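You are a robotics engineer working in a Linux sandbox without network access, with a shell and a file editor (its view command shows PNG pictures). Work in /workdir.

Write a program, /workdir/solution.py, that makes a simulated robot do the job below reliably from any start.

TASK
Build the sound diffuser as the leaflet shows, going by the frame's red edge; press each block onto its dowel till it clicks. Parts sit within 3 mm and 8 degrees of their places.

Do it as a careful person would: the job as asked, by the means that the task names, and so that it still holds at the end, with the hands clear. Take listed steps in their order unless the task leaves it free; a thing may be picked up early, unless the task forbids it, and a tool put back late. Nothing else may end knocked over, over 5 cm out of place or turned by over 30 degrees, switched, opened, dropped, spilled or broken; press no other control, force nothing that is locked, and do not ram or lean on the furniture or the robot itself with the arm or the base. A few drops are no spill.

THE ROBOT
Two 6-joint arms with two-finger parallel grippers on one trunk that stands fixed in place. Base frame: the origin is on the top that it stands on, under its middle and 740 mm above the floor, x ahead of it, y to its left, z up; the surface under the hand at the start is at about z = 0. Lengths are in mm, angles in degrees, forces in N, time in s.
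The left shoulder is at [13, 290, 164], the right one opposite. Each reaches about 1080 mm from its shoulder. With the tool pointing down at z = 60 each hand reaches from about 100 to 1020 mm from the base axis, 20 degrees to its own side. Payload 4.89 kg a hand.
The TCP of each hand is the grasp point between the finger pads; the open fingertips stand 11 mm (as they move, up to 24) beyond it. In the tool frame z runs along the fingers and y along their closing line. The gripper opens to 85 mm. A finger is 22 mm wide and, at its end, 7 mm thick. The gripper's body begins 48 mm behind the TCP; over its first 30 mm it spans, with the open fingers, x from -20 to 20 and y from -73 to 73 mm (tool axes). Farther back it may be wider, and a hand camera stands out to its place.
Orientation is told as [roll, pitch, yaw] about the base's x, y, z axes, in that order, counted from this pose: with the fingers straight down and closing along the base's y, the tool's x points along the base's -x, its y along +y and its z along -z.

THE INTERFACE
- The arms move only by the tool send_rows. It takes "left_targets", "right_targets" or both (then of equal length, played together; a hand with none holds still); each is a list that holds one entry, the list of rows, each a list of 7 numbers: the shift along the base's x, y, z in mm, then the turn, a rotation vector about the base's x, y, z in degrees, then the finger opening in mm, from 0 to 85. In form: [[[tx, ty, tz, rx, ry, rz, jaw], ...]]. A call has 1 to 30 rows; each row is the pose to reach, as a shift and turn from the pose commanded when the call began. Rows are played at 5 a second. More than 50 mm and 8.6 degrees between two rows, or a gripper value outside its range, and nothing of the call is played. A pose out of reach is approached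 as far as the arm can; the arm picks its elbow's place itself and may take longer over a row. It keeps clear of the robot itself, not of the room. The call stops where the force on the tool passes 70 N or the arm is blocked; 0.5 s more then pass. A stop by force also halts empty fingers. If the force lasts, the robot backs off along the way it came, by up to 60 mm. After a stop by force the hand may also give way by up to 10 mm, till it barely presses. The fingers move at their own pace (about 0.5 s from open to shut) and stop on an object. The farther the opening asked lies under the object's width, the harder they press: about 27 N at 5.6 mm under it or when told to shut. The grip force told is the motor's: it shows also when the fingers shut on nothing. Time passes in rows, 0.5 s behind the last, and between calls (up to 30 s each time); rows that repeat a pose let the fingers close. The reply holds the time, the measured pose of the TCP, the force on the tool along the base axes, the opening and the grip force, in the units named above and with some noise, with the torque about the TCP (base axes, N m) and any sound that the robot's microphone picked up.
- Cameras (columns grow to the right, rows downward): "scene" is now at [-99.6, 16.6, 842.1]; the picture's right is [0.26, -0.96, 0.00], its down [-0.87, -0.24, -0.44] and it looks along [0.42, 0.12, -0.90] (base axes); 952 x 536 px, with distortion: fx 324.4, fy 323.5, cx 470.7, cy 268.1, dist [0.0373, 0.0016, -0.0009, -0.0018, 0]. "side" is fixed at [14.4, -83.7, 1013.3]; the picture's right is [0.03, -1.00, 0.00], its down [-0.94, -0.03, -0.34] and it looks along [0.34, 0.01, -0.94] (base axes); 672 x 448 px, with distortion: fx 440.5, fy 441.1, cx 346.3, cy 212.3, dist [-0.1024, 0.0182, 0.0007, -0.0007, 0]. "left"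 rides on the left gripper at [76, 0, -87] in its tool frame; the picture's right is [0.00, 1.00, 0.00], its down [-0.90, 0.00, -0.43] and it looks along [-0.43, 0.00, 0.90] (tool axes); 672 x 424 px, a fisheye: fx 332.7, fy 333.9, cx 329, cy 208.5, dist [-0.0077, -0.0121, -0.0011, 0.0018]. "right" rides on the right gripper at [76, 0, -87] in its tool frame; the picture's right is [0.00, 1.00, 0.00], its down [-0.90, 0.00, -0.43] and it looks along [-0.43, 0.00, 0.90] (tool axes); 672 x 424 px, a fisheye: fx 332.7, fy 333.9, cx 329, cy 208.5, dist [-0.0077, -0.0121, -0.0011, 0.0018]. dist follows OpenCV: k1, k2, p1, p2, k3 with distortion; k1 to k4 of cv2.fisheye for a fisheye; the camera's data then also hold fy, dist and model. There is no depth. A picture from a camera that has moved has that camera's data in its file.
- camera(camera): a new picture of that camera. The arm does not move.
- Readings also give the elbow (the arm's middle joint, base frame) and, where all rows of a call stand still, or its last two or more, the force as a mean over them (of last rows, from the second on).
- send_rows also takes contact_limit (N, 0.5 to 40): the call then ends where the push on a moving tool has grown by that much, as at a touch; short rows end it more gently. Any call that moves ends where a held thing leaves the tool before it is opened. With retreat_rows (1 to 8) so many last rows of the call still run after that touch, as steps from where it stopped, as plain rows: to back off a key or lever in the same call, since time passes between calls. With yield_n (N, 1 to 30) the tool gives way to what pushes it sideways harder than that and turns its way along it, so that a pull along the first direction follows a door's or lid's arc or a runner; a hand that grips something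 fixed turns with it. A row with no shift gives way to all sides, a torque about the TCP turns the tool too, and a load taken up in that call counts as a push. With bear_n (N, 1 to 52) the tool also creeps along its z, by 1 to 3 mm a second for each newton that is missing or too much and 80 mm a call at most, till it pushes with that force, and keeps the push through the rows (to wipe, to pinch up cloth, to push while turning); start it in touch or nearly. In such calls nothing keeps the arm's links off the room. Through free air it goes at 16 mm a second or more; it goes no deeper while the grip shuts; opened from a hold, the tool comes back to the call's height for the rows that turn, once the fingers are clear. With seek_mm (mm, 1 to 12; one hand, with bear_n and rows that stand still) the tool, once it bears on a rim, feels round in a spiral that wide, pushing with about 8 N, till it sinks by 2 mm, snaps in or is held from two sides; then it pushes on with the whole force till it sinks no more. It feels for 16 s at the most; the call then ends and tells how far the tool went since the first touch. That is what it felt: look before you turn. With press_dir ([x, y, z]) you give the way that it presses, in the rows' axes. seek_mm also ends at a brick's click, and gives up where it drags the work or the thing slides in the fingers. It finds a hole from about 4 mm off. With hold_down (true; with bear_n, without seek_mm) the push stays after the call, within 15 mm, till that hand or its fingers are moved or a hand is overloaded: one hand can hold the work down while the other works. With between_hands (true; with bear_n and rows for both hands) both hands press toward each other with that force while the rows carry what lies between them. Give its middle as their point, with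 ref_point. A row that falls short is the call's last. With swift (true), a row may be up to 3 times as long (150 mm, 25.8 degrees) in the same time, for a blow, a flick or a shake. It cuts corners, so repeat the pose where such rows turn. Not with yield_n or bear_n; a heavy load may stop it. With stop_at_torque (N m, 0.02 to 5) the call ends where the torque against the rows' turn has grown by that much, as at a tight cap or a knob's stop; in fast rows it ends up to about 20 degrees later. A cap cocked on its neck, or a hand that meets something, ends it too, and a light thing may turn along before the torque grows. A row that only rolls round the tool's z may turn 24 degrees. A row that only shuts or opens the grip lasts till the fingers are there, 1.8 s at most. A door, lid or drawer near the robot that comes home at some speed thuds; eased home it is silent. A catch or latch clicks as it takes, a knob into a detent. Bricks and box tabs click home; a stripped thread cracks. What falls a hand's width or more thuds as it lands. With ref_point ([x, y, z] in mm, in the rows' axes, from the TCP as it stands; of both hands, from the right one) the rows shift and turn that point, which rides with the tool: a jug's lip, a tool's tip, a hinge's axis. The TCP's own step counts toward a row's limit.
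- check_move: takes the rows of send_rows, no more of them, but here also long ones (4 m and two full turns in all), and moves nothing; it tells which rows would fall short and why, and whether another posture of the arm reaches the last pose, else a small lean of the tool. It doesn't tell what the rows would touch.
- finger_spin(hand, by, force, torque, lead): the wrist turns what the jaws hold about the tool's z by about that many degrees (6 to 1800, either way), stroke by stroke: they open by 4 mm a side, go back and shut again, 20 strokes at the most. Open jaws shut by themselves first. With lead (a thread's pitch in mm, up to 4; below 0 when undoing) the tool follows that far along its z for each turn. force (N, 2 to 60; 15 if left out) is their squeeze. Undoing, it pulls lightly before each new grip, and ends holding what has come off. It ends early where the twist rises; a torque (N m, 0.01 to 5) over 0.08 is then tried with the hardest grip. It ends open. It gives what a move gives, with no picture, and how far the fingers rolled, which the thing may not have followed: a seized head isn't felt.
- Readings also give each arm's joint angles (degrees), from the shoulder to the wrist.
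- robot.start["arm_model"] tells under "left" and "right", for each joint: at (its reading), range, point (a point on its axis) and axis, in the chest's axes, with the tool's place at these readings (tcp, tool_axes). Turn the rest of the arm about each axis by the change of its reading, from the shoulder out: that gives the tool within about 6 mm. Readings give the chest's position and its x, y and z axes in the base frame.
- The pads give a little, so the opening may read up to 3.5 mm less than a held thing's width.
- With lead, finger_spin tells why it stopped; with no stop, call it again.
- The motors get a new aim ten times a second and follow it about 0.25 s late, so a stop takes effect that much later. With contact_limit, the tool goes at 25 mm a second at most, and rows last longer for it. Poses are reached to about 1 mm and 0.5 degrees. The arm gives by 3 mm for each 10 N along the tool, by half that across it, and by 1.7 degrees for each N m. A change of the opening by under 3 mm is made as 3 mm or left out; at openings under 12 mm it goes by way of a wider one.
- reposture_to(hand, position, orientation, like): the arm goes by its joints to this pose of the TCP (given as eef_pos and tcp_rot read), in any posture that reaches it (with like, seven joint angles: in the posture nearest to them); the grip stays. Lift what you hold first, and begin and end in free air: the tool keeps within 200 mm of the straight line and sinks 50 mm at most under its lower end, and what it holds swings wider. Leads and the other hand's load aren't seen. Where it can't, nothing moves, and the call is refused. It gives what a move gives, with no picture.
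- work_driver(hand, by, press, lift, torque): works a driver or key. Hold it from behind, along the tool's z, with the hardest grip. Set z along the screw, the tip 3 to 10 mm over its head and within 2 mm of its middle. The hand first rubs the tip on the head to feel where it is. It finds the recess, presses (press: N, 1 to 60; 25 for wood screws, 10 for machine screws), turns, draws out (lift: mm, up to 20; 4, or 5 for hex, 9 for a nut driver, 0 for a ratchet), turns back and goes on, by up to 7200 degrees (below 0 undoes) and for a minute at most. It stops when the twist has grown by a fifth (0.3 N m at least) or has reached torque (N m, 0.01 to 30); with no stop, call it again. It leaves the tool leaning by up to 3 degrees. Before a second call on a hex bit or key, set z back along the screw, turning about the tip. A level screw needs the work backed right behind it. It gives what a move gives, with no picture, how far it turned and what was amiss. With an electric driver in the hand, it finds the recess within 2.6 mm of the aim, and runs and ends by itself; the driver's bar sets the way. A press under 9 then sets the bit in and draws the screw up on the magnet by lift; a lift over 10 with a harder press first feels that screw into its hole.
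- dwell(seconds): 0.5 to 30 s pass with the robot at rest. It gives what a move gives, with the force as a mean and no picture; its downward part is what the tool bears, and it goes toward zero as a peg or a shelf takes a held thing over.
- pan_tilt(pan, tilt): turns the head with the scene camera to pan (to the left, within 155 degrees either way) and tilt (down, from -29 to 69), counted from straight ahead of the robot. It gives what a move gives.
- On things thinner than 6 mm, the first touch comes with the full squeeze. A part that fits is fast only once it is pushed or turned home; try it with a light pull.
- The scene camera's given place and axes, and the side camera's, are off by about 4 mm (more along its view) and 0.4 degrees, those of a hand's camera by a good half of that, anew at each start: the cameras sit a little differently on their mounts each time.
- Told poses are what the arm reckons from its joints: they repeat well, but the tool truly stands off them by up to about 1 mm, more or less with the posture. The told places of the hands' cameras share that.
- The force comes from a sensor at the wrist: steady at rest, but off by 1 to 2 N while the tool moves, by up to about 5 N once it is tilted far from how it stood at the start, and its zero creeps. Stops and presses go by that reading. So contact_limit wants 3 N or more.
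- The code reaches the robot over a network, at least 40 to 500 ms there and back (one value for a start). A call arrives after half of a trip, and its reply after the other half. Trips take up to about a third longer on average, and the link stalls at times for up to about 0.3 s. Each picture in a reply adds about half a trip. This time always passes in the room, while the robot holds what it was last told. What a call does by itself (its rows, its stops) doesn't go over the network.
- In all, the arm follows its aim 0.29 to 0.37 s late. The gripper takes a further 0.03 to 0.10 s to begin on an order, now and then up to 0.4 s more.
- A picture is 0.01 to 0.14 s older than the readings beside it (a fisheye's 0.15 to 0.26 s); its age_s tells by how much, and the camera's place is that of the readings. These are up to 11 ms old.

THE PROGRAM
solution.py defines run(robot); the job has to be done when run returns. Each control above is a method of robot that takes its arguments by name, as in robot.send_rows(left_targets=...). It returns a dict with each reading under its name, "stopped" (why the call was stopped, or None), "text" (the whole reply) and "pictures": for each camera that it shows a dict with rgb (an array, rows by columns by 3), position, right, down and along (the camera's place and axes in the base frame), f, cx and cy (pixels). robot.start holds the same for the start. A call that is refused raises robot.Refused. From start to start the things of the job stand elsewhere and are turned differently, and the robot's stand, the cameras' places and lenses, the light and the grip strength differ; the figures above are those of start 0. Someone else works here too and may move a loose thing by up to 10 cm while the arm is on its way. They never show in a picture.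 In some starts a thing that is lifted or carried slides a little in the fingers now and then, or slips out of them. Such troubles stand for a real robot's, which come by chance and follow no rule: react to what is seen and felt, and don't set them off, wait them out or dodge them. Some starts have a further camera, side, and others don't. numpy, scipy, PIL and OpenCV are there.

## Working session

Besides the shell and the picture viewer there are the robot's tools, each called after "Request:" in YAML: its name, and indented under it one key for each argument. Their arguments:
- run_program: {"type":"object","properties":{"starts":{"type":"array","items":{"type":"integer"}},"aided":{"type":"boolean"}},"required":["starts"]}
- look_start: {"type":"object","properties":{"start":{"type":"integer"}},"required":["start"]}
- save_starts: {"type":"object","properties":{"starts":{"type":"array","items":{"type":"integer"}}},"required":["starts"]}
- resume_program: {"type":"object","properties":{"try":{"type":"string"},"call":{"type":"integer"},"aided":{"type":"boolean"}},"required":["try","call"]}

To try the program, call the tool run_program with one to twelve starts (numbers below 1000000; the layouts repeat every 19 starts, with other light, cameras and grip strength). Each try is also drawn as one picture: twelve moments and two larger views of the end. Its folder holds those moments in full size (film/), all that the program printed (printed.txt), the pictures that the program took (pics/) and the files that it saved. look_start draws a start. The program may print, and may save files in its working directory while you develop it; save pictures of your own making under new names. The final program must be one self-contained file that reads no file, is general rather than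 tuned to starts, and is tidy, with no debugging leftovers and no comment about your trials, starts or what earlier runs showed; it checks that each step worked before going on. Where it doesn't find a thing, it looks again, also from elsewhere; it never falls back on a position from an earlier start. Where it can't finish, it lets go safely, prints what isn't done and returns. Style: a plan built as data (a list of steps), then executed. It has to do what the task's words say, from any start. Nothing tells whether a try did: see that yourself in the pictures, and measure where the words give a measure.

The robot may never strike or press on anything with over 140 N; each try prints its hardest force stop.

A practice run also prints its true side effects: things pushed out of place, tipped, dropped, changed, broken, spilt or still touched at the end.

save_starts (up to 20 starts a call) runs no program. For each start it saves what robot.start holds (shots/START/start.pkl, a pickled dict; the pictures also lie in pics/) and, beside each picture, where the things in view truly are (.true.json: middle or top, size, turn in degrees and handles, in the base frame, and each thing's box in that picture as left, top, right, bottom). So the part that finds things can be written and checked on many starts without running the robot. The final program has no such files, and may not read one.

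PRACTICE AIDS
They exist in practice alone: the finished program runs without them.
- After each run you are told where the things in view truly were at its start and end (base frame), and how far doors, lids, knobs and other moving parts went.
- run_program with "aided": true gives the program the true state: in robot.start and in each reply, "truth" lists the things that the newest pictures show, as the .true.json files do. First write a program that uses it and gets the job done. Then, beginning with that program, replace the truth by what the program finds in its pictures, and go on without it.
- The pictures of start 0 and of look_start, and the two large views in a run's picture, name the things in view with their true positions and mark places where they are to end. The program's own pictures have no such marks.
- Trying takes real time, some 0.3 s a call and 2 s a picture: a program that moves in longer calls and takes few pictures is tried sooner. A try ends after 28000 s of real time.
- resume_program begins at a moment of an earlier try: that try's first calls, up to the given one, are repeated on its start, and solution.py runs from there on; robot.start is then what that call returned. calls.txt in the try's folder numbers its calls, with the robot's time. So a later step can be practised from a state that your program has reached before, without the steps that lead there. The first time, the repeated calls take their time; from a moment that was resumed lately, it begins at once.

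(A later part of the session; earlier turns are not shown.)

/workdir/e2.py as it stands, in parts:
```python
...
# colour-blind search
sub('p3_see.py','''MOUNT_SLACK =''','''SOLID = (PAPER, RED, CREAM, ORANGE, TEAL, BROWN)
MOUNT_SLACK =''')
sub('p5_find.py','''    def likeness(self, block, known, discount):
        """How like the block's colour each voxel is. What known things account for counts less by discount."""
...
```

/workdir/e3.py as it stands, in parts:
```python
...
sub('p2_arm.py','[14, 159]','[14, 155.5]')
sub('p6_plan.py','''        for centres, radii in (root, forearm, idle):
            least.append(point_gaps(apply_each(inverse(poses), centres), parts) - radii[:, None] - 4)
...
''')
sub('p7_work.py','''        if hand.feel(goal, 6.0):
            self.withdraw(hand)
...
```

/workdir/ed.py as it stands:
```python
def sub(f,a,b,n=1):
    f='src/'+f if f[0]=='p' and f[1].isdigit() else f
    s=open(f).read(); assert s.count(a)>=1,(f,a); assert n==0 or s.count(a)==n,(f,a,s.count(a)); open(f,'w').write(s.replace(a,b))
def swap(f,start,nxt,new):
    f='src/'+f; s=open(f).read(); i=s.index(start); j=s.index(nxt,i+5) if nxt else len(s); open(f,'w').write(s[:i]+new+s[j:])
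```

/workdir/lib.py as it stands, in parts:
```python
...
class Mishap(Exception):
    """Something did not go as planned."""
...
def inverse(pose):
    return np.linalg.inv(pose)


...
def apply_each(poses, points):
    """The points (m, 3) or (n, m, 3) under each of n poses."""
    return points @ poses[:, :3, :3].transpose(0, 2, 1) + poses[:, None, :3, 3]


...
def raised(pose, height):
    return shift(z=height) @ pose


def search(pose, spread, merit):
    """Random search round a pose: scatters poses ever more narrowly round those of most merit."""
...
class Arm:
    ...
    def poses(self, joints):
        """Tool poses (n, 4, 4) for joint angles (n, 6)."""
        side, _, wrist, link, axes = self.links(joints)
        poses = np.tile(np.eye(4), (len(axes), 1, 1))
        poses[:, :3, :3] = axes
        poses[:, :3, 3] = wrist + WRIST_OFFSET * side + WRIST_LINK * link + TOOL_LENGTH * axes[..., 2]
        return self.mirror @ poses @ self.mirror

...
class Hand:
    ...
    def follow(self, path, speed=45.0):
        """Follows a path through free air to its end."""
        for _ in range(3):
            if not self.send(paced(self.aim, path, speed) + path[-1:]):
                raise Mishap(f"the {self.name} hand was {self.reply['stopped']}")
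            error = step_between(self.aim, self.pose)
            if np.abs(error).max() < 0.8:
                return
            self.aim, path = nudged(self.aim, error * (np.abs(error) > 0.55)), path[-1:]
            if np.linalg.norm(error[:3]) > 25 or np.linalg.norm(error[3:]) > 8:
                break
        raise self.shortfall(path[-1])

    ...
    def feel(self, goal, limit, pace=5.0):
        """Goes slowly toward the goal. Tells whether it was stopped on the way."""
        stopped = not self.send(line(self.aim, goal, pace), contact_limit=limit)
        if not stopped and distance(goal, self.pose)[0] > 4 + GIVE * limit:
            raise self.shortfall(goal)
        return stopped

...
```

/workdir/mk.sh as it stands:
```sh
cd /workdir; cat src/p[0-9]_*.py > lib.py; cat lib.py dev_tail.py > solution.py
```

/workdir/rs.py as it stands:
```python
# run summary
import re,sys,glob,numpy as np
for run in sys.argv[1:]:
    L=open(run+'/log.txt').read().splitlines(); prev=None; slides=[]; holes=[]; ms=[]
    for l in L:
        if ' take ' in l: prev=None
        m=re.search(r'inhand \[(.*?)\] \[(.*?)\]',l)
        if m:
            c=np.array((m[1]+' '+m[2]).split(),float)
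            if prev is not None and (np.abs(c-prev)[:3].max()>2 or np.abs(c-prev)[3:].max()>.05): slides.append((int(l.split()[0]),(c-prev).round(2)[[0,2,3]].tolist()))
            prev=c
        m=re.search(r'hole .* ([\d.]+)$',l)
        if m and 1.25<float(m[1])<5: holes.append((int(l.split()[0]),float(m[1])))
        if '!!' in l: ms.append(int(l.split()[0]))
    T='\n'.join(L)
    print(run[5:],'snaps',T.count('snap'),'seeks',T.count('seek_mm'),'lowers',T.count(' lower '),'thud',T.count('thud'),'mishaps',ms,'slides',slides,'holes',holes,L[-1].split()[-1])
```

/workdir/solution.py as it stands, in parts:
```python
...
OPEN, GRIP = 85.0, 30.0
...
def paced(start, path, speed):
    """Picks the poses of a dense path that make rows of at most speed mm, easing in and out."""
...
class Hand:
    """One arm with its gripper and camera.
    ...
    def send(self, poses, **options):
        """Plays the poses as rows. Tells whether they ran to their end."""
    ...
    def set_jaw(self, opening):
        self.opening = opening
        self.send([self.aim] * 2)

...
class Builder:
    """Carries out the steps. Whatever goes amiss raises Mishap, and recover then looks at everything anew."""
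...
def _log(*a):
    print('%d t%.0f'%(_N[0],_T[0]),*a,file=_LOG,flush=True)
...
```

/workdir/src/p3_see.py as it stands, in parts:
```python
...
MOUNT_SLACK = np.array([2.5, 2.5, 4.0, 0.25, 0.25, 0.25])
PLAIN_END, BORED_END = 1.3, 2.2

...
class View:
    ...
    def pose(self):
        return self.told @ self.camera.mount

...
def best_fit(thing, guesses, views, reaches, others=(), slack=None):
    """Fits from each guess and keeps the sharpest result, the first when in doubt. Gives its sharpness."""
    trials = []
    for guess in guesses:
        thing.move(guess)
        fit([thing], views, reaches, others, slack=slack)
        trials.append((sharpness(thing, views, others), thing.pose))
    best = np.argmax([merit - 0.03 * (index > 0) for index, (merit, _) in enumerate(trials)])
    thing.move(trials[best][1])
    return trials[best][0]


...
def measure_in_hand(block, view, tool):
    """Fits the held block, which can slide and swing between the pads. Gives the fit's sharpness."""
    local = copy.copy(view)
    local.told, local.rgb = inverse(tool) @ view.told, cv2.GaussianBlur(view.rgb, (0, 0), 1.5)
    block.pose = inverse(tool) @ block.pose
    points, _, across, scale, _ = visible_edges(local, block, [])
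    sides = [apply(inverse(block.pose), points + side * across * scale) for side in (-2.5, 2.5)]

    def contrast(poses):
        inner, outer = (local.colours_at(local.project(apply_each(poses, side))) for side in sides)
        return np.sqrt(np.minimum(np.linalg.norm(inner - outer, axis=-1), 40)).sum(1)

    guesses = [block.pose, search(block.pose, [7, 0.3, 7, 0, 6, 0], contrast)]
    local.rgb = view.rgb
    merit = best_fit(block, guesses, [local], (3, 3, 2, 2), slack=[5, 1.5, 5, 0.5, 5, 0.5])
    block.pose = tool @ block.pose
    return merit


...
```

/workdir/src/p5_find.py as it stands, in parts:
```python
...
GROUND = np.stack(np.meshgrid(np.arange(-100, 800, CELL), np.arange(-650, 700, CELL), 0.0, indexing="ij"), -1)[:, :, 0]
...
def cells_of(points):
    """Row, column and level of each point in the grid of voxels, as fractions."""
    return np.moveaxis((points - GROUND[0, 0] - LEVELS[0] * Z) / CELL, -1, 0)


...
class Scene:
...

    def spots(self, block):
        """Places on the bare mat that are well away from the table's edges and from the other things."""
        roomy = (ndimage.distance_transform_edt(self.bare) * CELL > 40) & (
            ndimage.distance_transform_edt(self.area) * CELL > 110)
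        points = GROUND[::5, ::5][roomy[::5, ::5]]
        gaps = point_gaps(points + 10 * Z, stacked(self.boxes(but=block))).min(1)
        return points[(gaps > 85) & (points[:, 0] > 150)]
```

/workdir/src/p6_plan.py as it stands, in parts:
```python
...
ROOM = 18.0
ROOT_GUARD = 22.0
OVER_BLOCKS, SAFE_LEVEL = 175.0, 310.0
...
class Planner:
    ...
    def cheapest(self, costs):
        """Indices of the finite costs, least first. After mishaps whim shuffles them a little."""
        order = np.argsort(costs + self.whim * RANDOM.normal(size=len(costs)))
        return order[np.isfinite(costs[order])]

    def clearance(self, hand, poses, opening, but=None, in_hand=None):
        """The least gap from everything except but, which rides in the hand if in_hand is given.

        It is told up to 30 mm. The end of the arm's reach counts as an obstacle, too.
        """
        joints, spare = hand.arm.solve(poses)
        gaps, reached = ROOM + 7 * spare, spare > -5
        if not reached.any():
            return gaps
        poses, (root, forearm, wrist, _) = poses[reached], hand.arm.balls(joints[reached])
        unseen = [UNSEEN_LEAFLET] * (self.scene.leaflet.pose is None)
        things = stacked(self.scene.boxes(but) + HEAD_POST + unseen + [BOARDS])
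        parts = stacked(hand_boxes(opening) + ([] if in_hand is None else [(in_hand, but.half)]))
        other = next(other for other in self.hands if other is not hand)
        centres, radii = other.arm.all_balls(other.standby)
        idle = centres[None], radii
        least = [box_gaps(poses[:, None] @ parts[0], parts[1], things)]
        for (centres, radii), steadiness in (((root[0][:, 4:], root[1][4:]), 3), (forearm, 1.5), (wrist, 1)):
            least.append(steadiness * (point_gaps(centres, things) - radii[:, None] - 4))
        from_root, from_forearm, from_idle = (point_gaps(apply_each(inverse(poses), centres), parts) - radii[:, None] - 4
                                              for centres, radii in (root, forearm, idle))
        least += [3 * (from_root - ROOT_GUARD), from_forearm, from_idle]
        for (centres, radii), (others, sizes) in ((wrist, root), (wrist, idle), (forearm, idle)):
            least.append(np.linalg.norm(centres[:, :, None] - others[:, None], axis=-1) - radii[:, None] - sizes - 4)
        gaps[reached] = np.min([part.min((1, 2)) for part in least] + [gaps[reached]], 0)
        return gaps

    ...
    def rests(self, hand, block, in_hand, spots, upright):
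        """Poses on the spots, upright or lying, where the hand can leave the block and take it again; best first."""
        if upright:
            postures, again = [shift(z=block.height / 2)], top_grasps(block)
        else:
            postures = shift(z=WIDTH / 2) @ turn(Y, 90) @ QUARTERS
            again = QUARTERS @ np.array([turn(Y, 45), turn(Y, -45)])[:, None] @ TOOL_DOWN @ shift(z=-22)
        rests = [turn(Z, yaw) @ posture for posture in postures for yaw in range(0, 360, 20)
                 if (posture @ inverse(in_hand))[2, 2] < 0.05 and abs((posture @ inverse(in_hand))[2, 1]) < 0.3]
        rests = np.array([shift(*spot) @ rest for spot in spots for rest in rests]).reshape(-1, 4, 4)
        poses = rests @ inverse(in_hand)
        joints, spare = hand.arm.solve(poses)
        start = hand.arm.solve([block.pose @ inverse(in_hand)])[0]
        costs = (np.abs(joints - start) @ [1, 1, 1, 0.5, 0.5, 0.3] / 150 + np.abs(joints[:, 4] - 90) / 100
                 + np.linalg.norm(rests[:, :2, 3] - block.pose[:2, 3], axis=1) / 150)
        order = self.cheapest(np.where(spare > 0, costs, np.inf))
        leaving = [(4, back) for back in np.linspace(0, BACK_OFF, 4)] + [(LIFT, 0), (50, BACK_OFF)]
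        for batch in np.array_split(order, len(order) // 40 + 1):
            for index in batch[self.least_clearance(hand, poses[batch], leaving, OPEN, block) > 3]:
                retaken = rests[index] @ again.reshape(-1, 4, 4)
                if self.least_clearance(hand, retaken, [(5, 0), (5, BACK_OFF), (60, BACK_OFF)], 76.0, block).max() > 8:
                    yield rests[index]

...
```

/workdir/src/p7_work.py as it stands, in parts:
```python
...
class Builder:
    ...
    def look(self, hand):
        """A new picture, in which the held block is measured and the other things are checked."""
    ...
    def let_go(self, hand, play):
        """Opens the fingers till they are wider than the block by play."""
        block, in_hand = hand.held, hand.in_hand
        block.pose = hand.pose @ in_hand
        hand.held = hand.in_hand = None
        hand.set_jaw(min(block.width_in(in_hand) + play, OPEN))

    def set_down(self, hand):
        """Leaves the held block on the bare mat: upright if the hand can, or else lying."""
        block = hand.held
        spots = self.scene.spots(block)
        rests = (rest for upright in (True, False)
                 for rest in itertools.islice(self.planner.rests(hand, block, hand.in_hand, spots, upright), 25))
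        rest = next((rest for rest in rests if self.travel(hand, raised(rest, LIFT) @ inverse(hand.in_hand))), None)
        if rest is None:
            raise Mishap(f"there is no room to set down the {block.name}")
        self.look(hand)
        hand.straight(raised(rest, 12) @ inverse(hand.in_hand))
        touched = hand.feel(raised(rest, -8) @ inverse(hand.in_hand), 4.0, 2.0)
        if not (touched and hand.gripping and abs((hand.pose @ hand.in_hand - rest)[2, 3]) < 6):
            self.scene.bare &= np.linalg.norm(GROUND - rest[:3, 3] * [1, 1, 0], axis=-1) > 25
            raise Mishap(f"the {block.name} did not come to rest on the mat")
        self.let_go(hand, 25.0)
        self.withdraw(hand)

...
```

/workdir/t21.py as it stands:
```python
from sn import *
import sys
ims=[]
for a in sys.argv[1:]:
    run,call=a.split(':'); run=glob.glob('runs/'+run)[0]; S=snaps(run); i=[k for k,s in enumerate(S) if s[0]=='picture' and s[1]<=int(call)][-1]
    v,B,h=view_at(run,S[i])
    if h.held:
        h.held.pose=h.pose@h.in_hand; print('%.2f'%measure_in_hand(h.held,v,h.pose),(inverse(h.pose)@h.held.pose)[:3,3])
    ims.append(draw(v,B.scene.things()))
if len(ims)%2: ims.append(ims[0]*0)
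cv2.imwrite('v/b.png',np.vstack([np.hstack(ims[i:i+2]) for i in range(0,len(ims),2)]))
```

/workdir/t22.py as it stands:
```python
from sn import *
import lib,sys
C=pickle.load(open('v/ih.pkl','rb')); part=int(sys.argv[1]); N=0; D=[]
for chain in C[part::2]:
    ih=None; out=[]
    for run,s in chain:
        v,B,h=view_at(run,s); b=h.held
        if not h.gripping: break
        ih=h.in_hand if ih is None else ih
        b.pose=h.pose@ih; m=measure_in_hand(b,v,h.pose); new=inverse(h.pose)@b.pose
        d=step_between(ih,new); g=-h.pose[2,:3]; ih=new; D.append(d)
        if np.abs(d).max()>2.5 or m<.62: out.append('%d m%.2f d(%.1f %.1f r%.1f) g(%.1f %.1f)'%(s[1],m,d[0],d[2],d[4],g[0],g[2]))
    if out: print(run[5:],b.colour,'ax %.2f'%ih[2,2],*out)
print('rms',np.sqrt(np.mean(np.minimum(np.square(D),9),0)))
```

```bash
cd /workdir && cat > e4.py <<'E'
from ed import *
sub('p3_see.py','''    guesses = [block.pose, search(block.pose, [7, 0.3, 7, 0, 6, 0], contrast)]
''','''    guesses = [block.pose] + [search(block.pose, [7, 0.3, 7, 0, swing, 0], contrast) for swing in (0, 6)]
''')
sub('p3_see.py','slack=[5, 1.5, 5, 0.5, 5, 0.5])','slack=[4, 1.5, 4, 0.5, 1.2, 0.5])')
sub('p3_see.py','merit - 0.03 * (index > 0) for index','merit - 0.04 * index for index')
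sub('p3_see.py','keeps the sharpest result, the first when in doubt.','keeps the sharpest result, the earlier when in doubt.')
sub('p3_see.py','PLAIN_END, BORED_END = 1.3, 2.2','PLAIN_END, BORED_END = 1.9, 3.0')
sub('p6_plan.py','least += [3 * (from_root - ROOT_GUARD), from_forearm, from_idle]','least += [3 * (from_root - SELF_GUARD), from_forearm, 3 * (from_idle - SELF_GUARD)]')
sub('p6_plan.py','ROOT_GUARD = 22.0','SELF_GUARD = 22.0')
# footprint on the bare mat
sub('p6_plan.py','''        order = self.cheapest(np.where(spare > 0, costs, np.inf))
''','''        order = self.cheapest(np.where((spare > 0) & self.scene.on_mat(block, rests), costs, np.inf))
''')
sub('p5_find.py','''    def spots(self, block):''','''    def on_mat(self, block, poses):
        """Whether the block has nothing but bare mat under and round it in each of the poses."""
        marks = np.array(list(itertools.product((-1, 0, 1), repeat=3))) * (block.half + 10)
        return ndimage.map_coordinates(self.bare, cells_of(apply_each(poses, marks))[:2], order=0).all(1)

    def spots(self, block):''')
swap('p7_work.py','''        touched = hand.feel(raised(rest, -8)''','''        self.let_go(hand, 25.0)''','''        for _ in range(3):
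            touched = hand.feel(raised(rest, -8) @ inverse(hand.in_hand), 4.0, 2.0)
            self.look(hand)
            if touched and abs((block.pose - rest)[2, 3]) < 6:
                break
        else:
            self.scene.bare &= np.linalg.norm(GROUND - rest[:3, 3] * [1, 1, 0], axis=-1) > 25
            raise Mishap(f"the {block.name} did not come to rest on the mat")
''')
E
python e4.py; sh mk.sh; both(){ (OMP_NUM_THREADS=1 python $1 0 > v/o1 2>&1 & OMP_NUM_THREADS=1 python $1 1 > v/o2 2>&1; wait); cat v/o1 v/o2 | sort; }; both t22.py
```

```text
013_start17 cream ax -0.91 71 m0.74 d(-1.5 3.0 r-8.8) g(-0.3 1.0)
013_start17 cream ax -1.00 43 m0.90 d(-0.6 5.4 r0.6) g(-0.0 1.0)
015_start2 brown ax -0.01 275 m0.81 d(4.1 -0.5 r0.3) g(0.0 1.0)
015_start3 brown ax 0.02 290 m0.87 d(2.7 -1.6 r-0.8) g(0.0 1.0)
015_start6 orange ax -1.00 92 m0.92 d(-0.3 4.3 r-0.8) g(-0.0 1.0)
015_start7 brown ax -0.70 321 m0.80 d(-9.1 9.6 r-0.0) g(-0.7 0.7)
015_start8 orange ax 0.01 90 m0.62 d(-0.8 -0.1 r-0.8) g(-0.0 1.0)
rms [0.36 0.31 0.69 0.08 0.29 0.07]
rms [0.48 0.3  0.63 0.09 0.43 0.08]
```

Request:
run_program:
  starts: [29,30,31,32,35,37]

```text
start 29: the program ran to its end; ended at 658 s after 308 calls; force stops 0; side effects: none; picture: runs/016_start29/film.png
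truly, at the start (base frame, mm): diffuser frame middle [320.0, 40.0, 18.0], turned -90.0 degrees; cream diffuser block middle [194.0, 296.0, 28.0], turned -148.0 degrees; cream diffuser block middle [255.0, -89.0, 27.0], turned -118.0 degrees; orange diffuser block middle [280.0, 315.0, 31.0], turned -50.0 degrees; orange diffuser block middle [211.0, -245.0, 31.0], turned -150.0 degrees; teal diffuser block middle [304.0, 217.0, 56.0], turned -99.0 degrees; teal diffuser block middle [353.0, -106.0, 31.0], turned 68.0 degrees; brown diffuser block middle [388.0, 311.0, 31.0], turned 33.0 degrees; brown diffuser block middle [384.0, -200.0, 31.0], turned 43.0 degrees; diffuser leaflet middle [570.0, 25.0, 133.0], turned -90.0 degrees; second block board middle [330.0, -175.0, 4.0], turned -90.0 degrees; first block board middle [309.0, 260.0, 4.0], turned -103.0 degrees
truly, at the end (base frame, mm): diffuser frame middle [321.0, 40.0, 18.0], turned -90.0 degrees; cream diffuser block middle [275.0, 86.0, 35.0], turned -90.0 degrees; cream diffuser block middle [367.0, 40.0, 35.0], turned 0.0 degrees; orange diffuser block middle [275.0, -6.0, 49.0], turned -90.0 degrees; orange diffuser block middle [321.0, 86.0, 49.0], turned 180.0 degrees; teal diffuser block middle [367.0, -6.0, 63.0], turned -90.0 degrees; teal diffuser block middle [275.0, 40.0, 63.0], turned 180.0 degrees; brown diffuser block middle [367.0, 86.0, 77.0], turned 0.0 degrees; brown diffuser block middle [321.0, 40.0, 77.0], turned 0.0 degrees

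start 30: the program ran to its end; ended at 1181 s after 439 calls; force stops 0; side effects: none; picture: runs/016_start30/film.png
truly, at the start (base frame, mm): diffuser frame middle [365.0, 37.0, 18.0], turned -92.0 degrees; cream diffuser block middle [303.0, 303.0, 28.0], turned 8.0 degrees; cream diffuser block middle [194.0, -87.0, 25.0], turned -164.0 degrees; orange diffuser block middle [205.0, 200.0, 31.0], turned 1.0 degrees; orange diffuser block middle [420.0, -145.0, 31.0], turned 60.0 degrees; teal diffuser block middle [294.0, 227.0, 56.0], turned -80.0 degrees; teal diffuser block middle [333.0, -196.0, 31.0], turned 64.0 degrees; brown diffuser block middle [365.0, 208.0, 31.0], turned -100.0 degrees; brown diffuser block middle [427.0, -219.0, 31.0], turned 69.0 degrees; diffuser leaflet middle [570.0, 40.0, 133.0], turned -90.0 degrees; first block board middle [285.0, 269.0, 4.0], turned -84.0 degrees
truly, at the end (base frame, mm): diffuser frame middle [365.0, 41.0, 18.0], turned -93.0 degrees; cream diffuser block middle [322.0, 90.0, 35.0], turned -93.0 degrees; cream diffuser block middle [412.0, 38.0, 35.0], turned -93.0 degrees; orange diffuser block middle [368.0, 87.0, 49.0], turned 177.0 degrees; orange diffuser block middle [317.0, -3.0, 49.0], turned -2.0 degrees; teal diffuser block middle [409.0, -8.0, 63.0], turned -93.0 degrees; teal diffuser block middle [319.0, 43.0, 63.0], turned -93.0 degrees; brown diffuser block middle [414.0, 84.0, 77.0], turned 177.0 degrees; brown diffuser block middle [365.0, 41.0, 77.0], turned -3.0 degrees
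The teal block for (-1, 0): the left hand was stopped in row 4 (left hand): the held thing left the tool; the commanded pose is now the measured one.
The brown block for (0, 0): the left hand was stopped in row 8 (left hand): the held thing left the tool; the commanded pose is now the measured one.

start 31: the program ran to its end; ended at 655 s after 310 calls; force stops 0; side effects: none; picture: runs/016_start31/film.png
truly, at the start (base frame, mm): diffuser frame middle [342.0, 99.0, 18.0], turned 2.0 degrees; cream diffuser block middle [191.0, 275.0, 25.0], turned 28.0 degrees; cream diffuser block middle [407.0, -182.0, 28.0], turned 137.0 degrees; orange diffuser block middle [412.0, 324.0, 31.0], turned 19.0 degrees; orange diffuser block middle [198.0, -171.0, 31.0], turned 142.0 degrees; teal diffuser block middle [335.0, 262.0, 56.0], turned -86.0 degrees; teal diffuser block middle [285.0, -145.0, 31.0], turned -114.0 degrees; brown diffuser block middle [331.0, 360.0, 31.0], turned 176.0 degrees; brown diffuser block middle [389.0, -94.0, 31.0], turned 25.0 degrees; diffuser leaflet middle [573.0, 174.0, 133.0], turned -88.0 degrees; first block board middle [330.0, 305.0, 4.0], turned -90.0 degrees; second block board middle [298.0, -128.0, 4.0], turned -92.0 degrees
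truly, at the end (base frame, mm): diffuser frame middle [342.0, 99.0, 18.0], turned 2.0 degrees; cream diffuser block middle [341.0, 145.0, 35.0], turned 91.0 degrees; cream diffuser block middle [297.0, 52.0, 35.0], turned -88.0 degrees; orange diffuser block middle [296.0, 98.0, 49.0], turned -179.0 degrees; orange diffuser block middle [389.0, 54.0, 49.0], turned 92.0 degrees; teal diffuser block middle [387.0, 147.0, 63.0], turned -88.0 degrees; teal diffuser block middle [343.0, 53.0, 63.0], turned 92.0 degrees; brown diffuser block middle [342.0, 99.0, 77.0], turned 1.0 degrees; brown diffuser block middle [294.0, 144.0, 77.0], turned -88.0 degrees

start 32: the program ran to its end; ended at 798 s after 365 calls; force stops 0; side effects: none; picture: runs/016_start32/film.png
truly, at the start (base frame, mm): diffuser frame middle [257.0, 38.0, 18.0], turned -96.0 degrees; cream diffuser block middle [144.0, 226.0, 28.0], turned -98.0 degrees; cream diffuser block middle [143.0, -127.0, 26.0], turned 114.0 degrees; orange diffuser block middle [163.0, 301.0, 31.0], turned -5.0 degrees; orange diffuser block middle [376.0, -113.0, 31.0], turned 164.0 degrees; teal diffuser block middle [260.0, 214.0, 56.0], turned -88.0 degrees; teal diffuser block middle [307.0, -162.0, 31.0], turned 59.0 degrees; brown diffuser block middle [334.0, 259.0, 31.0], turned -105.0 degrees; brown diffuser block middle [398.0, -232.0, 31.0], turned -11.0 degrees; diffuser leaflet middle [524.0, 153.0, 133.0], turned -89.0 degrees; first block board middle [257.0, 257.0, 4.0], turned -92.0 degrees
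truly, at the end (base frame, mm): diffuser frame middle [254.0, 41.0, 18.0], turned -96.0 degrees; cream diffuser block middle [300.0, 36.0, 35.0], turned -6.0 degrees; cream diffuser block middle [213.0, 92.0, 35.0], turned -95.0 degrees; orange diffuser block middle [204.0, 0.0, 49.0], turned -96.0 degrees; orange diffuser block middle [259.0, 87.0, 49.0], turned 84.0 degrees; teal diffuser block middle [296.0, -10.0, 63.0], turned -96.0 degrees; teal diffuser block middle [208.0, 46.0, 63.0], turned -5.0 degrees; brown diffuser block middle [305.0, 82.0, 77.0], turned -6.0 degrees; brown diffuser block middle [254.0, 41.0, 77.0], turned -6.0 degrees
The cream block for (-1, 1): the fingers did not close on the cream block.

start 35: the program ran to its end; ended at 882 s after 407 calls; force stops 0; side effects: none; picture: runs/016_start35/film.png
truly, at the start (base frame, mm): diffuser frame middle [271.0, 52.0, 18.0], turned -6.0 degrees; cream diffuser block middle [364.0, 209.0, 28.0], turned -31.0 degrees; cream diffuser block middle [202.0, -107.0, 28.0], turned 31.0 degrees; orange diffuser block middle [277.0, 311.0, 31.0], turned 72.0 degrees; orange diffuser block middle [195.0, -198.0, 31.0], turned -79.0 degrees; teal diffuser block middle [295.0, 236.0, 56.0], turned -86.0 degrees; teal diffuser block middle [319.0, -105.0, 31.0], turned 119.0 degrees; brown diffuser block middle [344.0, 307.0, 31.0], turned 87.0 degrees; brown diffuser block middle [388.0, -235.0, 31.0], turned -81.0 degrees; diffuser leaflet middle [569.0, 123.0, 133.0], turned -94.0 degrees
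truly, at the end (base frame, mm): diffuser frame middle [272.0, 56.0, 18.0], turned -5.0 degrees; cream diffuser block middle [276.0, 102.0, 35.0], turned 84.0 degrees; cream diffuser block middle [221.0, 14.0, 35.0], turned 175.0 degrees; orange diffuser block middle [314.0, 5.0, 49.0], turned -5.0 degrees; orange diffuser block middle [226.0, 60.0, 49.0], turned -5.0 degrees; teal diffuser block middle [322.0, 97.0, 63.0], turned -95.0 degrees; teal diffuser block middle [268.0, 10.0, 63.0], turned -95.0 degrees; brown diffuser block middle [272.0, 56.0, 77.0], turned -95.0 degrees; brown diffuser block middle [230.0, 106.0, 77.0], turned -5.0 degrees
The orange block for (0, 1): the left hand was stopped in row 5 (left hand): the held thing left the tool; the commanded pose is now the measured one.
The teal block for (-1, 0): the left hand was stopped in row 6 (left hand): the held thing left the tool; the commanded pose is now the measured one.

start 37: the program ran to its end; ended at 660 s after 309 calls; force stops 0; side effects: none; picture: runs/016_start37/film.png
truly, at the start (base frame, mm): diffuser frame middle [332.0, 70.0, 18.0], turned -90.0 degrees; cream diffuser block middle [188.0, 225.0, 27.0], turned 106.0 degrees; cream diffuser block middle [213.0, -254.0, 28.0], turned -20.0 degrees; orange diffuser block middle [228.0, 328.0, 31.0], turned -103.0 degrees; orange diffuser block middle [404.0, -232.0, 31.0], turned 54.0 degrees; teal diffuser block middle [326.0, 217.0, 56.0], turned -88.0 degrees; teal diffuser block middle [299.0, -213.0, 31.0], turned 152.0 degrees; brown diffuser block middle [328.0, 293.0, 31.0], turned 151.0 degrees; brown diffuser block middle [394.0, -111.0, 31.0], turned 83.0 degrees; diffuser leaflet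 middle [570.0, 50.0, 133.0], turned -92.0 degrees; second block board middle [309.0, -189.0, 4.0], turned -91.0 degrees; first block board middle [323.0, 261.0, 4.0], turned -92.0 degrees
truly, at the end (base frame, mm): diffuser frame middle [332.0, 69.0, 18.0], turned -90.0 degrees; cream diffuser block middle [378.0, 69.0, 35.0], turned 90.0 degrees; cream diffuser block middle [286.0, 116.0, 35.0], turned -180.0 degrees; orange diffuser block middle [332.0, 116.0, 49.0], turned 90.0 degrees; orange diffuser block middle [285.0, 23.0, 49.0], turned -90.0 degrees; teal diffuser block middle [378.0, 23.0, 63.0], turned -90.0 degrees; teal diffuser block middle [286.0, 70.0, 63.0], turned 180.0 degrees; brown diffuser block middle [332.0, 69.0, 77.0], turned 0.0 degrees; brown diffuser block middle [378.0, 115.0, 77.0], turned -180.0 degrees
```

```bash
cd /workdir; python rs.py runs/016_* | cut -c1-260; grep -h -B2 "!!.*left the tool" runs/016_*/log.txt | grep -v "!!" | cut -c1-150; grep -h -B2 -A1 seek_mm runs/016_start3[05]/log.txt | cut -c1-170 | head -40
```

```text
016_start29 snaps 8 seeks 1 lowers 8 thud 0 mishaps [] slides [(61, [0.41, 5.79, 0.01]), (96, [0.05, 5.34, 0.0]), (190, [-3.66, 1.1, -0.02]), (274, [-2.47, 5.04, 0.0])] holes [] 59
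016_start30 snaps 8 seeks 3 lowers 8 thud 1 mishaps [220, 349] slides [(98, [1.39, 4.63, 0.0]), (420, [-0.19, 3.06, 0.01])] holes [(160, 1.28)] 85
016_start31 snaps 8 seeks 1 lowers 8 thud 0 mishaps [] slides [(77, [0.07, 2.58, 0.0]), (251, [-0.52, 5.11, 0.02])] holes [(68, 4.76), (122, 2.99)] 51
016_start32 snaps 8 seeks 2 lowers 8 thud 0 mishaps [57] slides [] holes [(208, 1.32)] 57
016_start35 snaps 8 seeks 4 lowers 8 thud 0 mishaps [94, 263] slides [(75, [-0.43, 6.69, 0.01]), (255, [-11.19, 6.12, 0.0]), (303, [-0.33, 6.09, 0.01]), (345, [-0.15, 2.97, -0.01]), (371, [-0.59, 4.46, 0.0])] holes [(156, 1.5)] 81
016_start37 snaps 8 seeks 0 lowers 8 thud 0 mishaps [] slides [] holes [] 47
219 t597 mount left (-1, 0)
220 t600    rows l 24  [190.0, 14.0, 186.3] [0.4, 0.2, -39.4] F [1.0, 0.1, 0.1] gap 30.0 the held thing left the tool 
--
348 t932 mount left (0, 0)
349 t936    rows l 13  [294.9, -9.4, 266.7] [0.5, 0.1, -26.8] F [0.0, 0.4, 0.6] gap 30.4 the held thing left the tool ['heard: thud']
--
93 t225 set_down left
94 t227    rows l 30  [197.5, -217.5, 200.2] [-0.4, -13.7, 97.3] F [0.0, 0.6, -0.5] gap 30.1 the held thing left the tool 
--
262 t582    rows l 2  [425.1, 435.2, 98.3] [-0.3, 0.1, 20.4] F [0.2, -0.2, 0.8] gap 44.8  
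263 t584    rows l 6  [424.9, 435.2, 133.0] [-0.2, 0.2, 20.4] F [0.3, -0.7, -0.6] gap 30.4 the held thing left the tool 
65 t181    rows l 8 {'contact_limit': 6.0} [321.7, 84.8, 83.3] [-0.2, -0.6, 177.7] F [0.2, -0.3, -0.1] gap 44.8  
66 t184    rows l 10 {'contact_limit': 12.0} [321.2, 84.5, 75.7] [-0.2, -0.6, 177.7] F [-0.4, 0.2, 1.0] gap 44.8 CONTACT 
67 t188    rows l 3 {'bear_n': 16.0, 'seek_mm': 3.0} [320.1, 84.9, 58.0] [-0.1, -0.4, 177.7] F [0.7, -0.6, 1.6] gap 44.8 it sank and bears again, or is held from two side
68 t190    rows l 2  [320.1, 84.9, 58.0] [-0.1, -0.4, 177.7] F [0.3, 0.0, 0.5] gap 58.1  
--
154 t428    rows l 10 {'contact_limit': 12.0} [316.4, -7.9, 96.7] [0.5, -0.3, -92.0] F [0.1, 0.1, 0.6] gap 44.8  
155 t430    rows l 8 {'contact_limit': 7.0} [316.4, -8.2, 93.0] [0.5, -0.3, -92.0] F [0.5, 0.0, 2.2] gap 44.8 CONTACT 
156 t441    rows l 3 {'bear_n': 16.0, 'seek_mm': 3.0} [317.1, -4.5, 90.3] [0.2, -0.3, -91.9] F [0.7, -0.6, 1.1] gap 44.8 it sank and bears again, or is held from two side
157 t443    rows l 2  [317.1, -4.5, 90.2] [0.2, -0.3, -91.9] F [0.3, -0.2, 0.2] gap 58.1  
--
282 t761    rows r 3 {'contact_limit': 6.0} [319.7, 44.3, 138.0] [-0.5, -0.3, 176.8] F [0.1, 0.1, -0.6] gap 44.8  
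283 t764    rows r 10 {'contact_limit': 12.0} [319.4, 44.3, 129.7] [-0.5, -0.4, 176.8] F [-0.1, -0.4, 0.4] gap 44.8 CONTACT 
284 t768    rows r 3 {'bear_n': 16.0, 'seek_mm': 3.0} [318.3, 43.4, 112.2] [-0.4, -0.2, 176.8] F [0.8, 1.1, 0.5] gap 44.8 it sank and bears again, or is held from two sid
285 t770    rows r 2  [318.3, 43.4, 112.1] [-0.4, -0.2, 176.8] F [0.4, 0.4, -0.9] gap 58.1  
--
57 t128    rows r 3  [276.4, 96.9, 82.7] [-0.3, 0.2, 84.3] F [0.0, -0.3, -0.1] gap 44.8  
58 t131    rows r 10 {'contact_limit': 12.0} [276.0, 97.8, 74.1] [-0.3, 0.2, 84.3] F [0.2, -0.1, -0.5] gap 44.8 CONTACT 
59 t149    rows r 3 {'bear_n': 16.0, 'seek_mm': 3.0} [275.3, 97.7, 59.0] [0.0, -0.1, 83.6] F [-2.5, 4.0, 4.5] gap 44.8  
60 t151    rows r 2  [275.3, 97.7, 59.1] [0.0, -0.1, 83.6] F [0.1, 0.0, -0.4] gap 57.9  
--
77 t184    rows r 3  [220.9, 9.4, 88.7] [0.2, 1.3, -95.1] F [-0.1, -0.5, -0.2] gap 44.8  
78 t187    rows r 10 {'contact_limit': 12.0} [220.8, 9.2, 80.8] [0.2, 1.3, -95.1] F [-0.2, 0.0, 0.8] gap 44.8 CONTACT 
79 t190    rows r 3 {'bear_n': 16.0, 'seek_mm': 3.0} [220.9, 9.3, 62.7] [0.0, 1.4, -95.1] F [-0.4, 0.0, 1.3] gap 44.8 it sank and bears again, or is held from two sides [
80 t192    rows r 2  [220.9, 9.3, 62.7] [0.0, 1.4, -95.1] F [0.2, 0.0, 0.5] gap 57.9  
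--
168 t389    rows r 3  [225.2, 56.5, 109.4] [0.1, 0.3, 174.9] F [0.2, -0.5, 0.2] gap 44.8  
169 t392    rows r 10 {'contact_limit': 12.0} [225.2, 56.9, 101.9] [0.3, 0.1, 174.8] F [0.3, -0.7, 1.1] gap 44.8 CONTACT 
170 t396    rows r 3 {'bear_n': 16.0, 'seek_mm': 3.0} [224.0, 55.8, 83.4] [0.1, 0.2, 174.8] F [0.5, -0.4, 0.7] gap 44.8 it sank and bears again, or is held from two sides
171 t397    rows r 2  [224.0, 55.8, 83.3] [0.1, 0.2, 174.8] F [0.4, -0.1, 0.5] gap 57.9  
--
215 t484    rows l 3  [313.3, 1.7, 109.4] [-0.5, 0.3, -4.9] F [0.2, 0.2, -0.5] gap 44.8  
216 t487    rows l 10 {'contact_limit': 12.0} [313.7, 1.3, 101.0] [-0.3, 0.0, -4.9] F [1.2, 0.0, 1.1] gap 44.8 CONTACT 
217 t496    rows l 3 {'bear_n': 16.0, 'seek_mm': 3.0} [314.7, 5.5, 83.8] [-0.3, 0.3, -4.8] F [0.8, -0.5, 0.7] gap 44.8 it sank and bears again, or is held from two sides 
218 t497    rows l 2  [314.7, 5.4, 83.8] [-0.3, 0.3, -4.8] F [0.2, -0.5, 0.1] gap 57.9  
```

```bash
cd /workdir && awk '$1>=349' runs/016_start30/log.txt | grep -vE "rows|sharp|look|advance" | cut -c1-120 | head -24; python - <<'E'
import cv2,glob,numpy as np,re
fs=sorted(glob.glob('runs/01[2356]*/hole_*.png'),key=lambda f:float(f.split('_')[-1][:-4]))
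v=[float(f.split('_')[-1][:-4]) for f in fs]; print(len(v),[x for x in v if 1.4<x<7])
sel=[f for f,x in zip(fs,v) if 1.4<x<7][:16]
ims=[]
for f in sel:
    im=cv2.resize(cv2.imread(f),(120,120)); cv2.putText(im,f.split('_')[-1][:-4],(2,12),0,.45,(255,255,255)); ims.append(im)
while len(ims)%8: ims.append(ims[0]*0)
cv2.imwrite('v/b.png',np.vstack([np.hstack(ims[i:i+8]) for i in range(0,len(ims),8)]))
E
```

```text
349 t936 !! mount the left hand was stopped in row 8 (left hand): the held thing left the tool; the commanded pose is no
349 t936 recover
351 t940 survey
378 t1014      frame [365.96  40.94   0.72] [0. 0. 1.]
378 t1014      leaflet [476.84  40.12   0.11] [ 0. -0.  1.]
378 t1014      brown block [102.08 -58.26  22.63] [1.   0.09 0.  ]
378 t1014 move_aside brown block
378 t1014 inspect brown block
381 t1030      hole brown block 1 8.85
381 t1030 take brown block 
388 t1050      inhand [-0.6   0.47 21.01] [-0.96  0.    0.27] [0.27 0.   0.96]
388 t1050 set_down right
390 t1056      inhand [-0.52  0.37 20.98] [-0.96 -0.    0.27] [ 0.27 -0.    0.96]
393 t1062      inhand [-0.53  0.34 20.91] [-0.96  0.    0.27] [ 0.27 -0.    0.96]
395 t1067 move_aside brown block
395 t1067 take brown block 
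403 t1090      inhand [ 0.08  0.41 21.84] [ 0.96  0.   -0.27] [ 0.27 -0.    0.96]
403 t1090 set_down right
405 t1099      inhand [ 0.3  0.4 22. ] [ 0.96  0.   -0.27] [ 0.27 -0.    0.96]
408 t1105      inhand [ 0.22  0.39 22.02] [ 0.96  0.   -0.26] [ 0.26 -0.    0.96]
410 t1110 take brown block 
413 t1120      hole brown block 1 0.28
418 t1131      inhand [ 0.23  0.45 64.72] [ 0.  0. -1.] [-1. -0. -0.]
418 t1131 mount left (0, 0)
360 [1.42, 1.46, 1.49, 1.5, 1.55, 1.59, 1.63, 2.99, 4.76, 6.18, 6.9]
```

View /workdir/v/b.png

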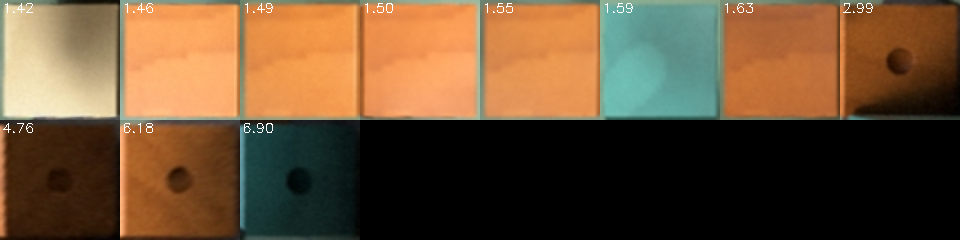

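```bash
cd /workdir && sed -i 's/PLAIN_END, BORED_END = 1.9, 3.0/PLAIN_END, BORED_END = 1.75, 2.6/' src/p3_see.py && cat > drop_tail.py <<'E'

_rng=np.random.default_rng(); _dropped=set(); _fo=Hand.follow; _in_mount=[0]
def _follow(self,path,speed=45.0):
    b=self.held
    if b is not None and _in_mount[0] and len(path)>12 and id(b) not in _dropped and _rng.random()<DROP_P:
        _dropped.add(id(b))
        d=np.array([np.linalg.norm(p[:2,3]-path[-1][:2,3]) for p in path]); want=_rng.uniform(*DROP_AT)
        k=max(int(np.argmax(d<=want)),3); rows=paced(self.aim,path[:k],speed)
        self.send(rows[:-2] or rows); self.opening=56.; self.send(rows[-2:]+rows[-1:]); self.set_jaw(GRIP)
        _log('DROP',b.name,self.pose[:3,3]); raise Mishap('forced drop')
    _in_mount[0]=0
    return _fo(self,path,speed)
Hand.follow=_follow
_mo=Builder.mount
def _mount(self,hand,place):
    _in_mount[0]=1
    try: return _mo(self,hand,place)
    finally: _in_mount[0]=0
Builder.mount=_mount
E
cat > mkdrop.sh <<'E'
cd /workdir; sh mk.sh; sed -i 's/_N\[0\]>900/_N[0]>1300/' solution.py; echo "DROP_P=$1; DROP_AT=($2,$3)" >> solution.py; cat drop_tail.py >> solution.py
E
sh mkdrop.sh 0.9 0 130
```

```text
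(no output)
```

Request:
run_program:
  starts: [0,1,12]
  aided: true

```text
start 0: the program ran to its end; ended at 1156 s after 447 calls; force stops 0; side effects: none; picture: runs/017_start0/film.png
truly, at the start (base frame, mm): diffuser frame middle [325.0, 40.0, 18.0], turned -98.0 degrees; cream diffuser block middle [234.0, 213.0, 28.0], turned -99.0 degrees; cream diffuser block middle [242.0, -132.0, 28.0], turned -95.0 degrees; orange diffuser block middle [233.0, 311.0, 31.0], turned 4.0 degrees; orange diffuser block middle [394.0, -143.0, 31.0], turned 33.0 degrees; teal diffuser block middle [327.0, 212.0, 56.0], turned -87.0 degrees; teal diffuser block middle [319.0, -198.0, 31.0], turned -100.0 degrees; brown diffuser block middle [370.0, 294.0, 31.0], turned 120.0 degrees; brown diffuser block middle [400.0, -218.0, 70.0], turned -94.0 degrees; diffuser leaflet middle [580.0, 55.0, 133.0], turned -89.0 degrees; second block board middle [330.0, -175.0, 4.0], turned -90.0 degrees
truly, at the end (base frame, mm): diffuser frame middle [324.0, 40.0, 18.0], turned -98.0 degrees; cream diffuser block middle [370.0, 33.0, 35.0], turned -98.0 degrees; cream diffuser block middle [282.0, 21.0, 45.0], turned -93.0 degrees; orange diffuser block middle [233.0, 311.0, 31.0], turned 16.0 degrees; orange diffuser block middle [394.0, -143.0, 31.0], turned 33.0 degrees; teal diffuser block middle [327.0, 212.0, 56.0], turned -87.0 degrees; teal diffuser block middle [319.0, -198.0, 31.0], turned -99.0 degrees; brown diffuser block middle [370.0, 294.0, 31.0], turned 139.0 degrees; brown diffuser block middle [400.0, -218.0, 70.0], turned -94.0 degrees
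The cream block for (-1, 1): forced drop.
The cream block for (-1, 1): not found: cream block.
The cream block for (-1, 1): not found: cream block.
The cream block for (-1, 1): not found: cream block.
Not done: the cream block for (-1, 1) is not on its dowel.
Not done: the orange block for (0, 1) is not on its dowel.
Not done: the orange block for (-1, -1) is not on its dowel.
Not done: the teal block for (1, -1) is not on its dowel.
Not done: the teal block for (-1, 0) is not on its dowel.
Not done: the brown block for (1, 1) is not on its dowel.
Not done: the brown block for (0, 0) is not on its dowel.

start 1: the program ran to its end; ended at 2375 s after 922 calls; force stops 0; side effects: df brown0 was dropped, not set down; df teal1 was dropped, not set down; df brown1 was dropped, not set down; picture: runs/017_start1/film.png
truly, at the start (base frame, mm): diffuser frame middle [304.0, 37.0, 18.0], turned -92.0 degrees; cream diffuser block middle [355.0, 189.0, 27.0], turned -56.0 degrees; cream diffuser block middle [250.0, -100.0, 28.0], turned -10.0 degrees; orange diffuser block middle [251.0, 320.0, 31.0], turned -1.0 degrees; orange diffuser block middle [202.0, -212.0, 31.0], turned 89.0 degrees; teal diffuser block middle [272.0, 245.0, 56.0], turned -94.0 degrees; teal diffuser block middle [352.0, -109.0, 31.0], turned 64.0 degrees; brown diffuser block middle [368.0, 284.0, 31.0], turned 69.0 degrees; brown diffuser block middle [399.0, -183.0, 31.0], turned 0.0 degrees; diffuser leaflet middle [570.0, 40.0, 133.0], turned -90.0 degrees; second block board middle [320.0, -181.0, 4.0], turned -95.0 degrees
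truly, at the end (base frame, mm): diffuser frame middle [304.0, 35.0, 18.0], turned -91.0 degrees; cream diffuser block middle [258.0, 81.0, 35.0], turned -92.0 degrees; cream diffuser block middle [350.0, 34.0, 35.0], turned -91.0 degrees; orange diffuser block middle [257.0, -11.0, 49.0], turned 179.0 degrees; orange diffuser block middle [304.0, 81.0, 49.0], turned 179.0 degrees; teal diffuser block middle [258.0, 35.0, 63.0], turned -91.0 degrees; teal diffuser block middle [349.0, -12.0, 63.0], turned 89.0 degrees; brown diffuser block middle [351.0, 80.0, 77.0], turned -91.0 degrees; brown diffuser block middle [304.0, 35.0, 77.0], turned -1.0 degrees
The cream block for (1, 0): forced drop.
The cream block for (1, 0): forced drop.
The cream block for (1, 0): the fingers did not close on the cream block.
The orange block for (0, 1): forced drop.
The orange block for (-1, -1): forced drop.
The teal block for (1, -1): forced drop.
The teal block for (1, -1): forced drop.
The brown block for (1, 1): forced drop.
The brown block for (0, 0): forced drop.
The brown block for (0, 0): no brown block can be reached.

start 12: the program ran to its end; ended at 2030 s after 949 calls; force stops 0; side effects: none; picture: runs/017_start12/film.png
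truly, at the start (base frame, mm): diffuser frame middle [342.0, 99.0, 18.0], turned 2.0 degrees; cream diffuser block middle [191.0, 275.0, 25.0], turned 28.0 degrees; cream diffuser block middle [407.0, -182.0, 28.0], turned 137.0 degrees; orange diffuser block middle [412.0, 324.0, 31.0], turned 19.0 degrees; orange diffuser block middle [198.0, -171.0, 31.0], turned 142.0 degrees; teal diffuser block middle [335.0, 262.0, 56.0], turned -86.0 degrees; teal diffuser block middle [285.0, -145.0, 31.0], turned -114.0 degrees; brown diffuser block middle [331.0, 360.0, 31.0], turned 176.0 degrees; brown diffuser block middle [389.0, -94.0, 31.0], turned 25.0 degrees; diffuser leaflet middle [573.0, 174.0, 133.0], turned -88.0 degrees; first block board middle [330.0, 305.0, 4.0], turned -90.0 degrees; second block board middle [298.0, -128.0, 4.0], turned -92.0 degrees
truly, at the end (base frame, mm): diffuser frame middle [343.0, 100.0, 18.0], turned 2.0 degrees; cream diffuser block middle [341.0, 146.0, 35.0], turned 92.0 degrees; cream diffuser block middle [298.0, 53.0, 35.0], turned 92.0 degrees; orange diffuser block middle [390.0, 55.0, 49.0], turned -179.0 degrees; orange diffuser block middle [296.0, 99.0, 49.0], turned 91.0 degrees; teal diffuser block middle [387.0, 148.0, 63.0], turned 92.0 degrees; teal diffuser block middle [315.0, -36.0, 28.0], turned -92.0 degrees; brown diffuser block middle [283.0, 539.0, 62.0], turned 61.0 degrees; brown diffuser block middle [216.0, -267.0, 62.0], turned 1.0 degrees
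The cream block for (1, 0): forced drop.
The cream block for (-1, 1): forced drop.
The orange block for (0, 1): the orange block has moved.
The orange block for (0, 1): forced drop.
The orange block for (-1, -1): the left hand was stopped in row 1 (left hand): the held thing left the tool; the commanded pose is now the measured one.
The orange block for (-1, -1): the left hand was stopped in row 6 (left hand): the held thing left the tool; the commanded pose is now the measured one.
The orange block for (-1, -1): forced drop.
The orange block for (-1, -1): the right hand was stopped in row 5 (right hand): the held thing left the tool; the commanded pose is now the measured one.
The teal block for (1, -1): the left hand was stopped in row 5 (left hand): the held thing left the tool; the commanded pose is now the measured one.
The teal block for (1, -1): forced drop.
The teal block for (1, -1): forced drop.
Not done: the teal block for (-1, 0) is not on its dowel.
Not done: the brown block for (1, 1) is not on its dowel.
Not done: the brown block for (0, 0) is not on its dowel.
```

```bash
cd /workdir && grep -vE "rows|sharp|look|advance|hole|inhand|leaflet|survey$|recover$|lower|refit" runs/017_start12/log.txt | awk '$1>=250' | cut -c1-100 | grep -vE "^[0-9]+ t[0-9]+ +(frame|brown)" | awk '{$2=""; printf "%s; ", $0}' | sed 's/ block//g; s/was stopped in row//g' | cut -c1-4200; python t21.py 017_start0:63 017_start12:$(grep "take" runs/017_start12/log.txt | tail -1 | awk '{print $1+3}') >/dev/null
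```

```text
263  orange [324.94 -29.03 27.85] [ 0.28 -0.95 0.13]; 263  orange [411.78 323.99 30.83] [0.97 0.25 0. ]; 263  teal [ 285.48 -144.61 30.14] [0.55 0.83 0. ]; 263  teal [334.69 262.04 56.84] [-0. -0.01 1. ]; 263  move_aside orange; 263  inspect orange; 268  take orange; 275  set_down left; 282  take orange; 289  mount left (0, 1); 300  press_home orange; 304  move_aside orange; 304  inspect orange; 307  take orange; 314  set_down left; 321  move_aside orange; 321  take orange; 329  set_down left; 331  !! set_down the left hand  1 (left hand): the held thing left the tool; t; 360  orange [486.96 430.99 34. ] [-0. -0.01 1. ]; 360  teal [ 285.55 -144.83 30.46] [0.55 0.83 0. ]; 360  teal [334.67 262.02 56.54] [-0. -0. 1.]; 360  take orange; 368  !! take the left hand  6 (left hand): the held thing left the tool; the c; 397  orange [532.41 457.39 23.28] [0.86 0.5 0.01]; 397  teal [ 285.36 -144.61 30.27] [0.55 0.83 0. ]; 397  teal [334.52 262.04 57.15] [-0. -0.01 1. ]; 397  move_aside orange; 397  inspect orange; 400  take orange; 408  set_down left; 416  take orange; 423  mount left (-1, -1); 427  DROP orange [427. 105.2 226.4]; 427  !! mount forced drop; 456  orange [413.94 227.81 31.25] [-1. 0.05 0. ]; 456  teal [ 285.47 -144.73 30.44] [0.55 0.84 0. ]; 456  teal [334.65 262.11 57.01] [-0. -0.01 1. ]; 456  move_aside orange; 456  inspect orange; 458  take orange; 465  set_down right; 472  move_aside orange; 472  take orange; 479  set_down right; 481  !! set_down the right hand  5 (right hand): the held thing left the tool; 510  orange [ 499.35 -142.95 33.9 ] [-0.01 0. 1. ]; 510  teal [ 285.44 -144.79 30.45] [0.55 0.83 0. ]; 510  teal [334.65 262.11 57.04] [-0. -0.01 1. ]; 510  take orange; 517  mount left (-1, -1); 526  press_home orange; 530  take teal; 536  !! take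 the left hand  5 (left hand): the held thing left the tool; the; 566  teal [ 285.37 -144.77 30.28] [0.55 0.83 0. ]; 566  teal [335.33 261.74 56.78] [-0. -0.01 1. ]; 566  take teal; 573  mount right (1, -1); 576  DROP teal [365.6 204.4 188.5]; 576  !! mount forced drop; 606  teal [ 285.49 -144.8 30.52] [-0.55 -0.83 0. ]; 606  teal [382.8 300.46 30.42] [-0.48 0.88 0. ]; 606  move_aside teal; 606  inspect teal; 608  take teal; 615  set_down left; 622  take teal; 630  mount left (1, -1); 634  DROP teal [385.8 16.7 203.7]; 634  !! mount forced drop; 663  teal [314.76 -35.6 28.09] [-1. -0.04 0.02]; 663  teal [382.74 300.52 30.62] [-0.48 0.88 0. ]; 663  move_aside teal; 663  inspect teal; 665  move_aside teal; 665  inspect teal; 668  take teal; 676  set_down left; 683  take teal; 690  mount left (1, -1); 700  press_home teal; 704  move_aside teal; 704  move_aside brown; 704  inspect brown; 706  take brown; 714  set_down left; 721  move_aside teal; 721  move_aside brown; 721  take brown; 728  set_down left; 735  move_aside teal; 735  move_aside brown; 735  inspect brown; 738  take brown; 746  set_down left; 753  move_aside teal; 753  move_aside brown; 753  take brown; 761  set_down left; 768  move_aside teal; 768  move_aside brown; 768  take brown; 775  set_down left; 782  move_aside teal; 782  move_aside brown; 782  take brown; 789  set_down left; 796  move_aside teal; 796  move_aside brown; 796  take brown; 804  set_down left; 811  move_aside teal; 811  move_aside brown; 811  take brown; 820  set_down right; 827  move_aside teal; 827  move_aside brown; 827  take brown; 835  set_down left; 842  move_aside teal; 842  move_aside brown; 842  take brown; 850  set_down right; 857  move_aside teal; 857  move_aside brown; 857  take brown; 865  set_down left; 872  move_aside teal; 872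  move_aside brown; 872  take brown; 880  set_down right; 887  move_aside teal; 887  move_aside brown; 887  take brown; 895  set_down left; 902  move_aside teal; 902  move_aside brown; 902  take brown; 910  set_down right; 917  move_aside teal; 917  move_aside brown; 917  take brown; 925  set_down left; 932  move_aside teal; 932  move_aside brown; 932  take brown; 940  set_down right; 949  end cpu 183; 
```

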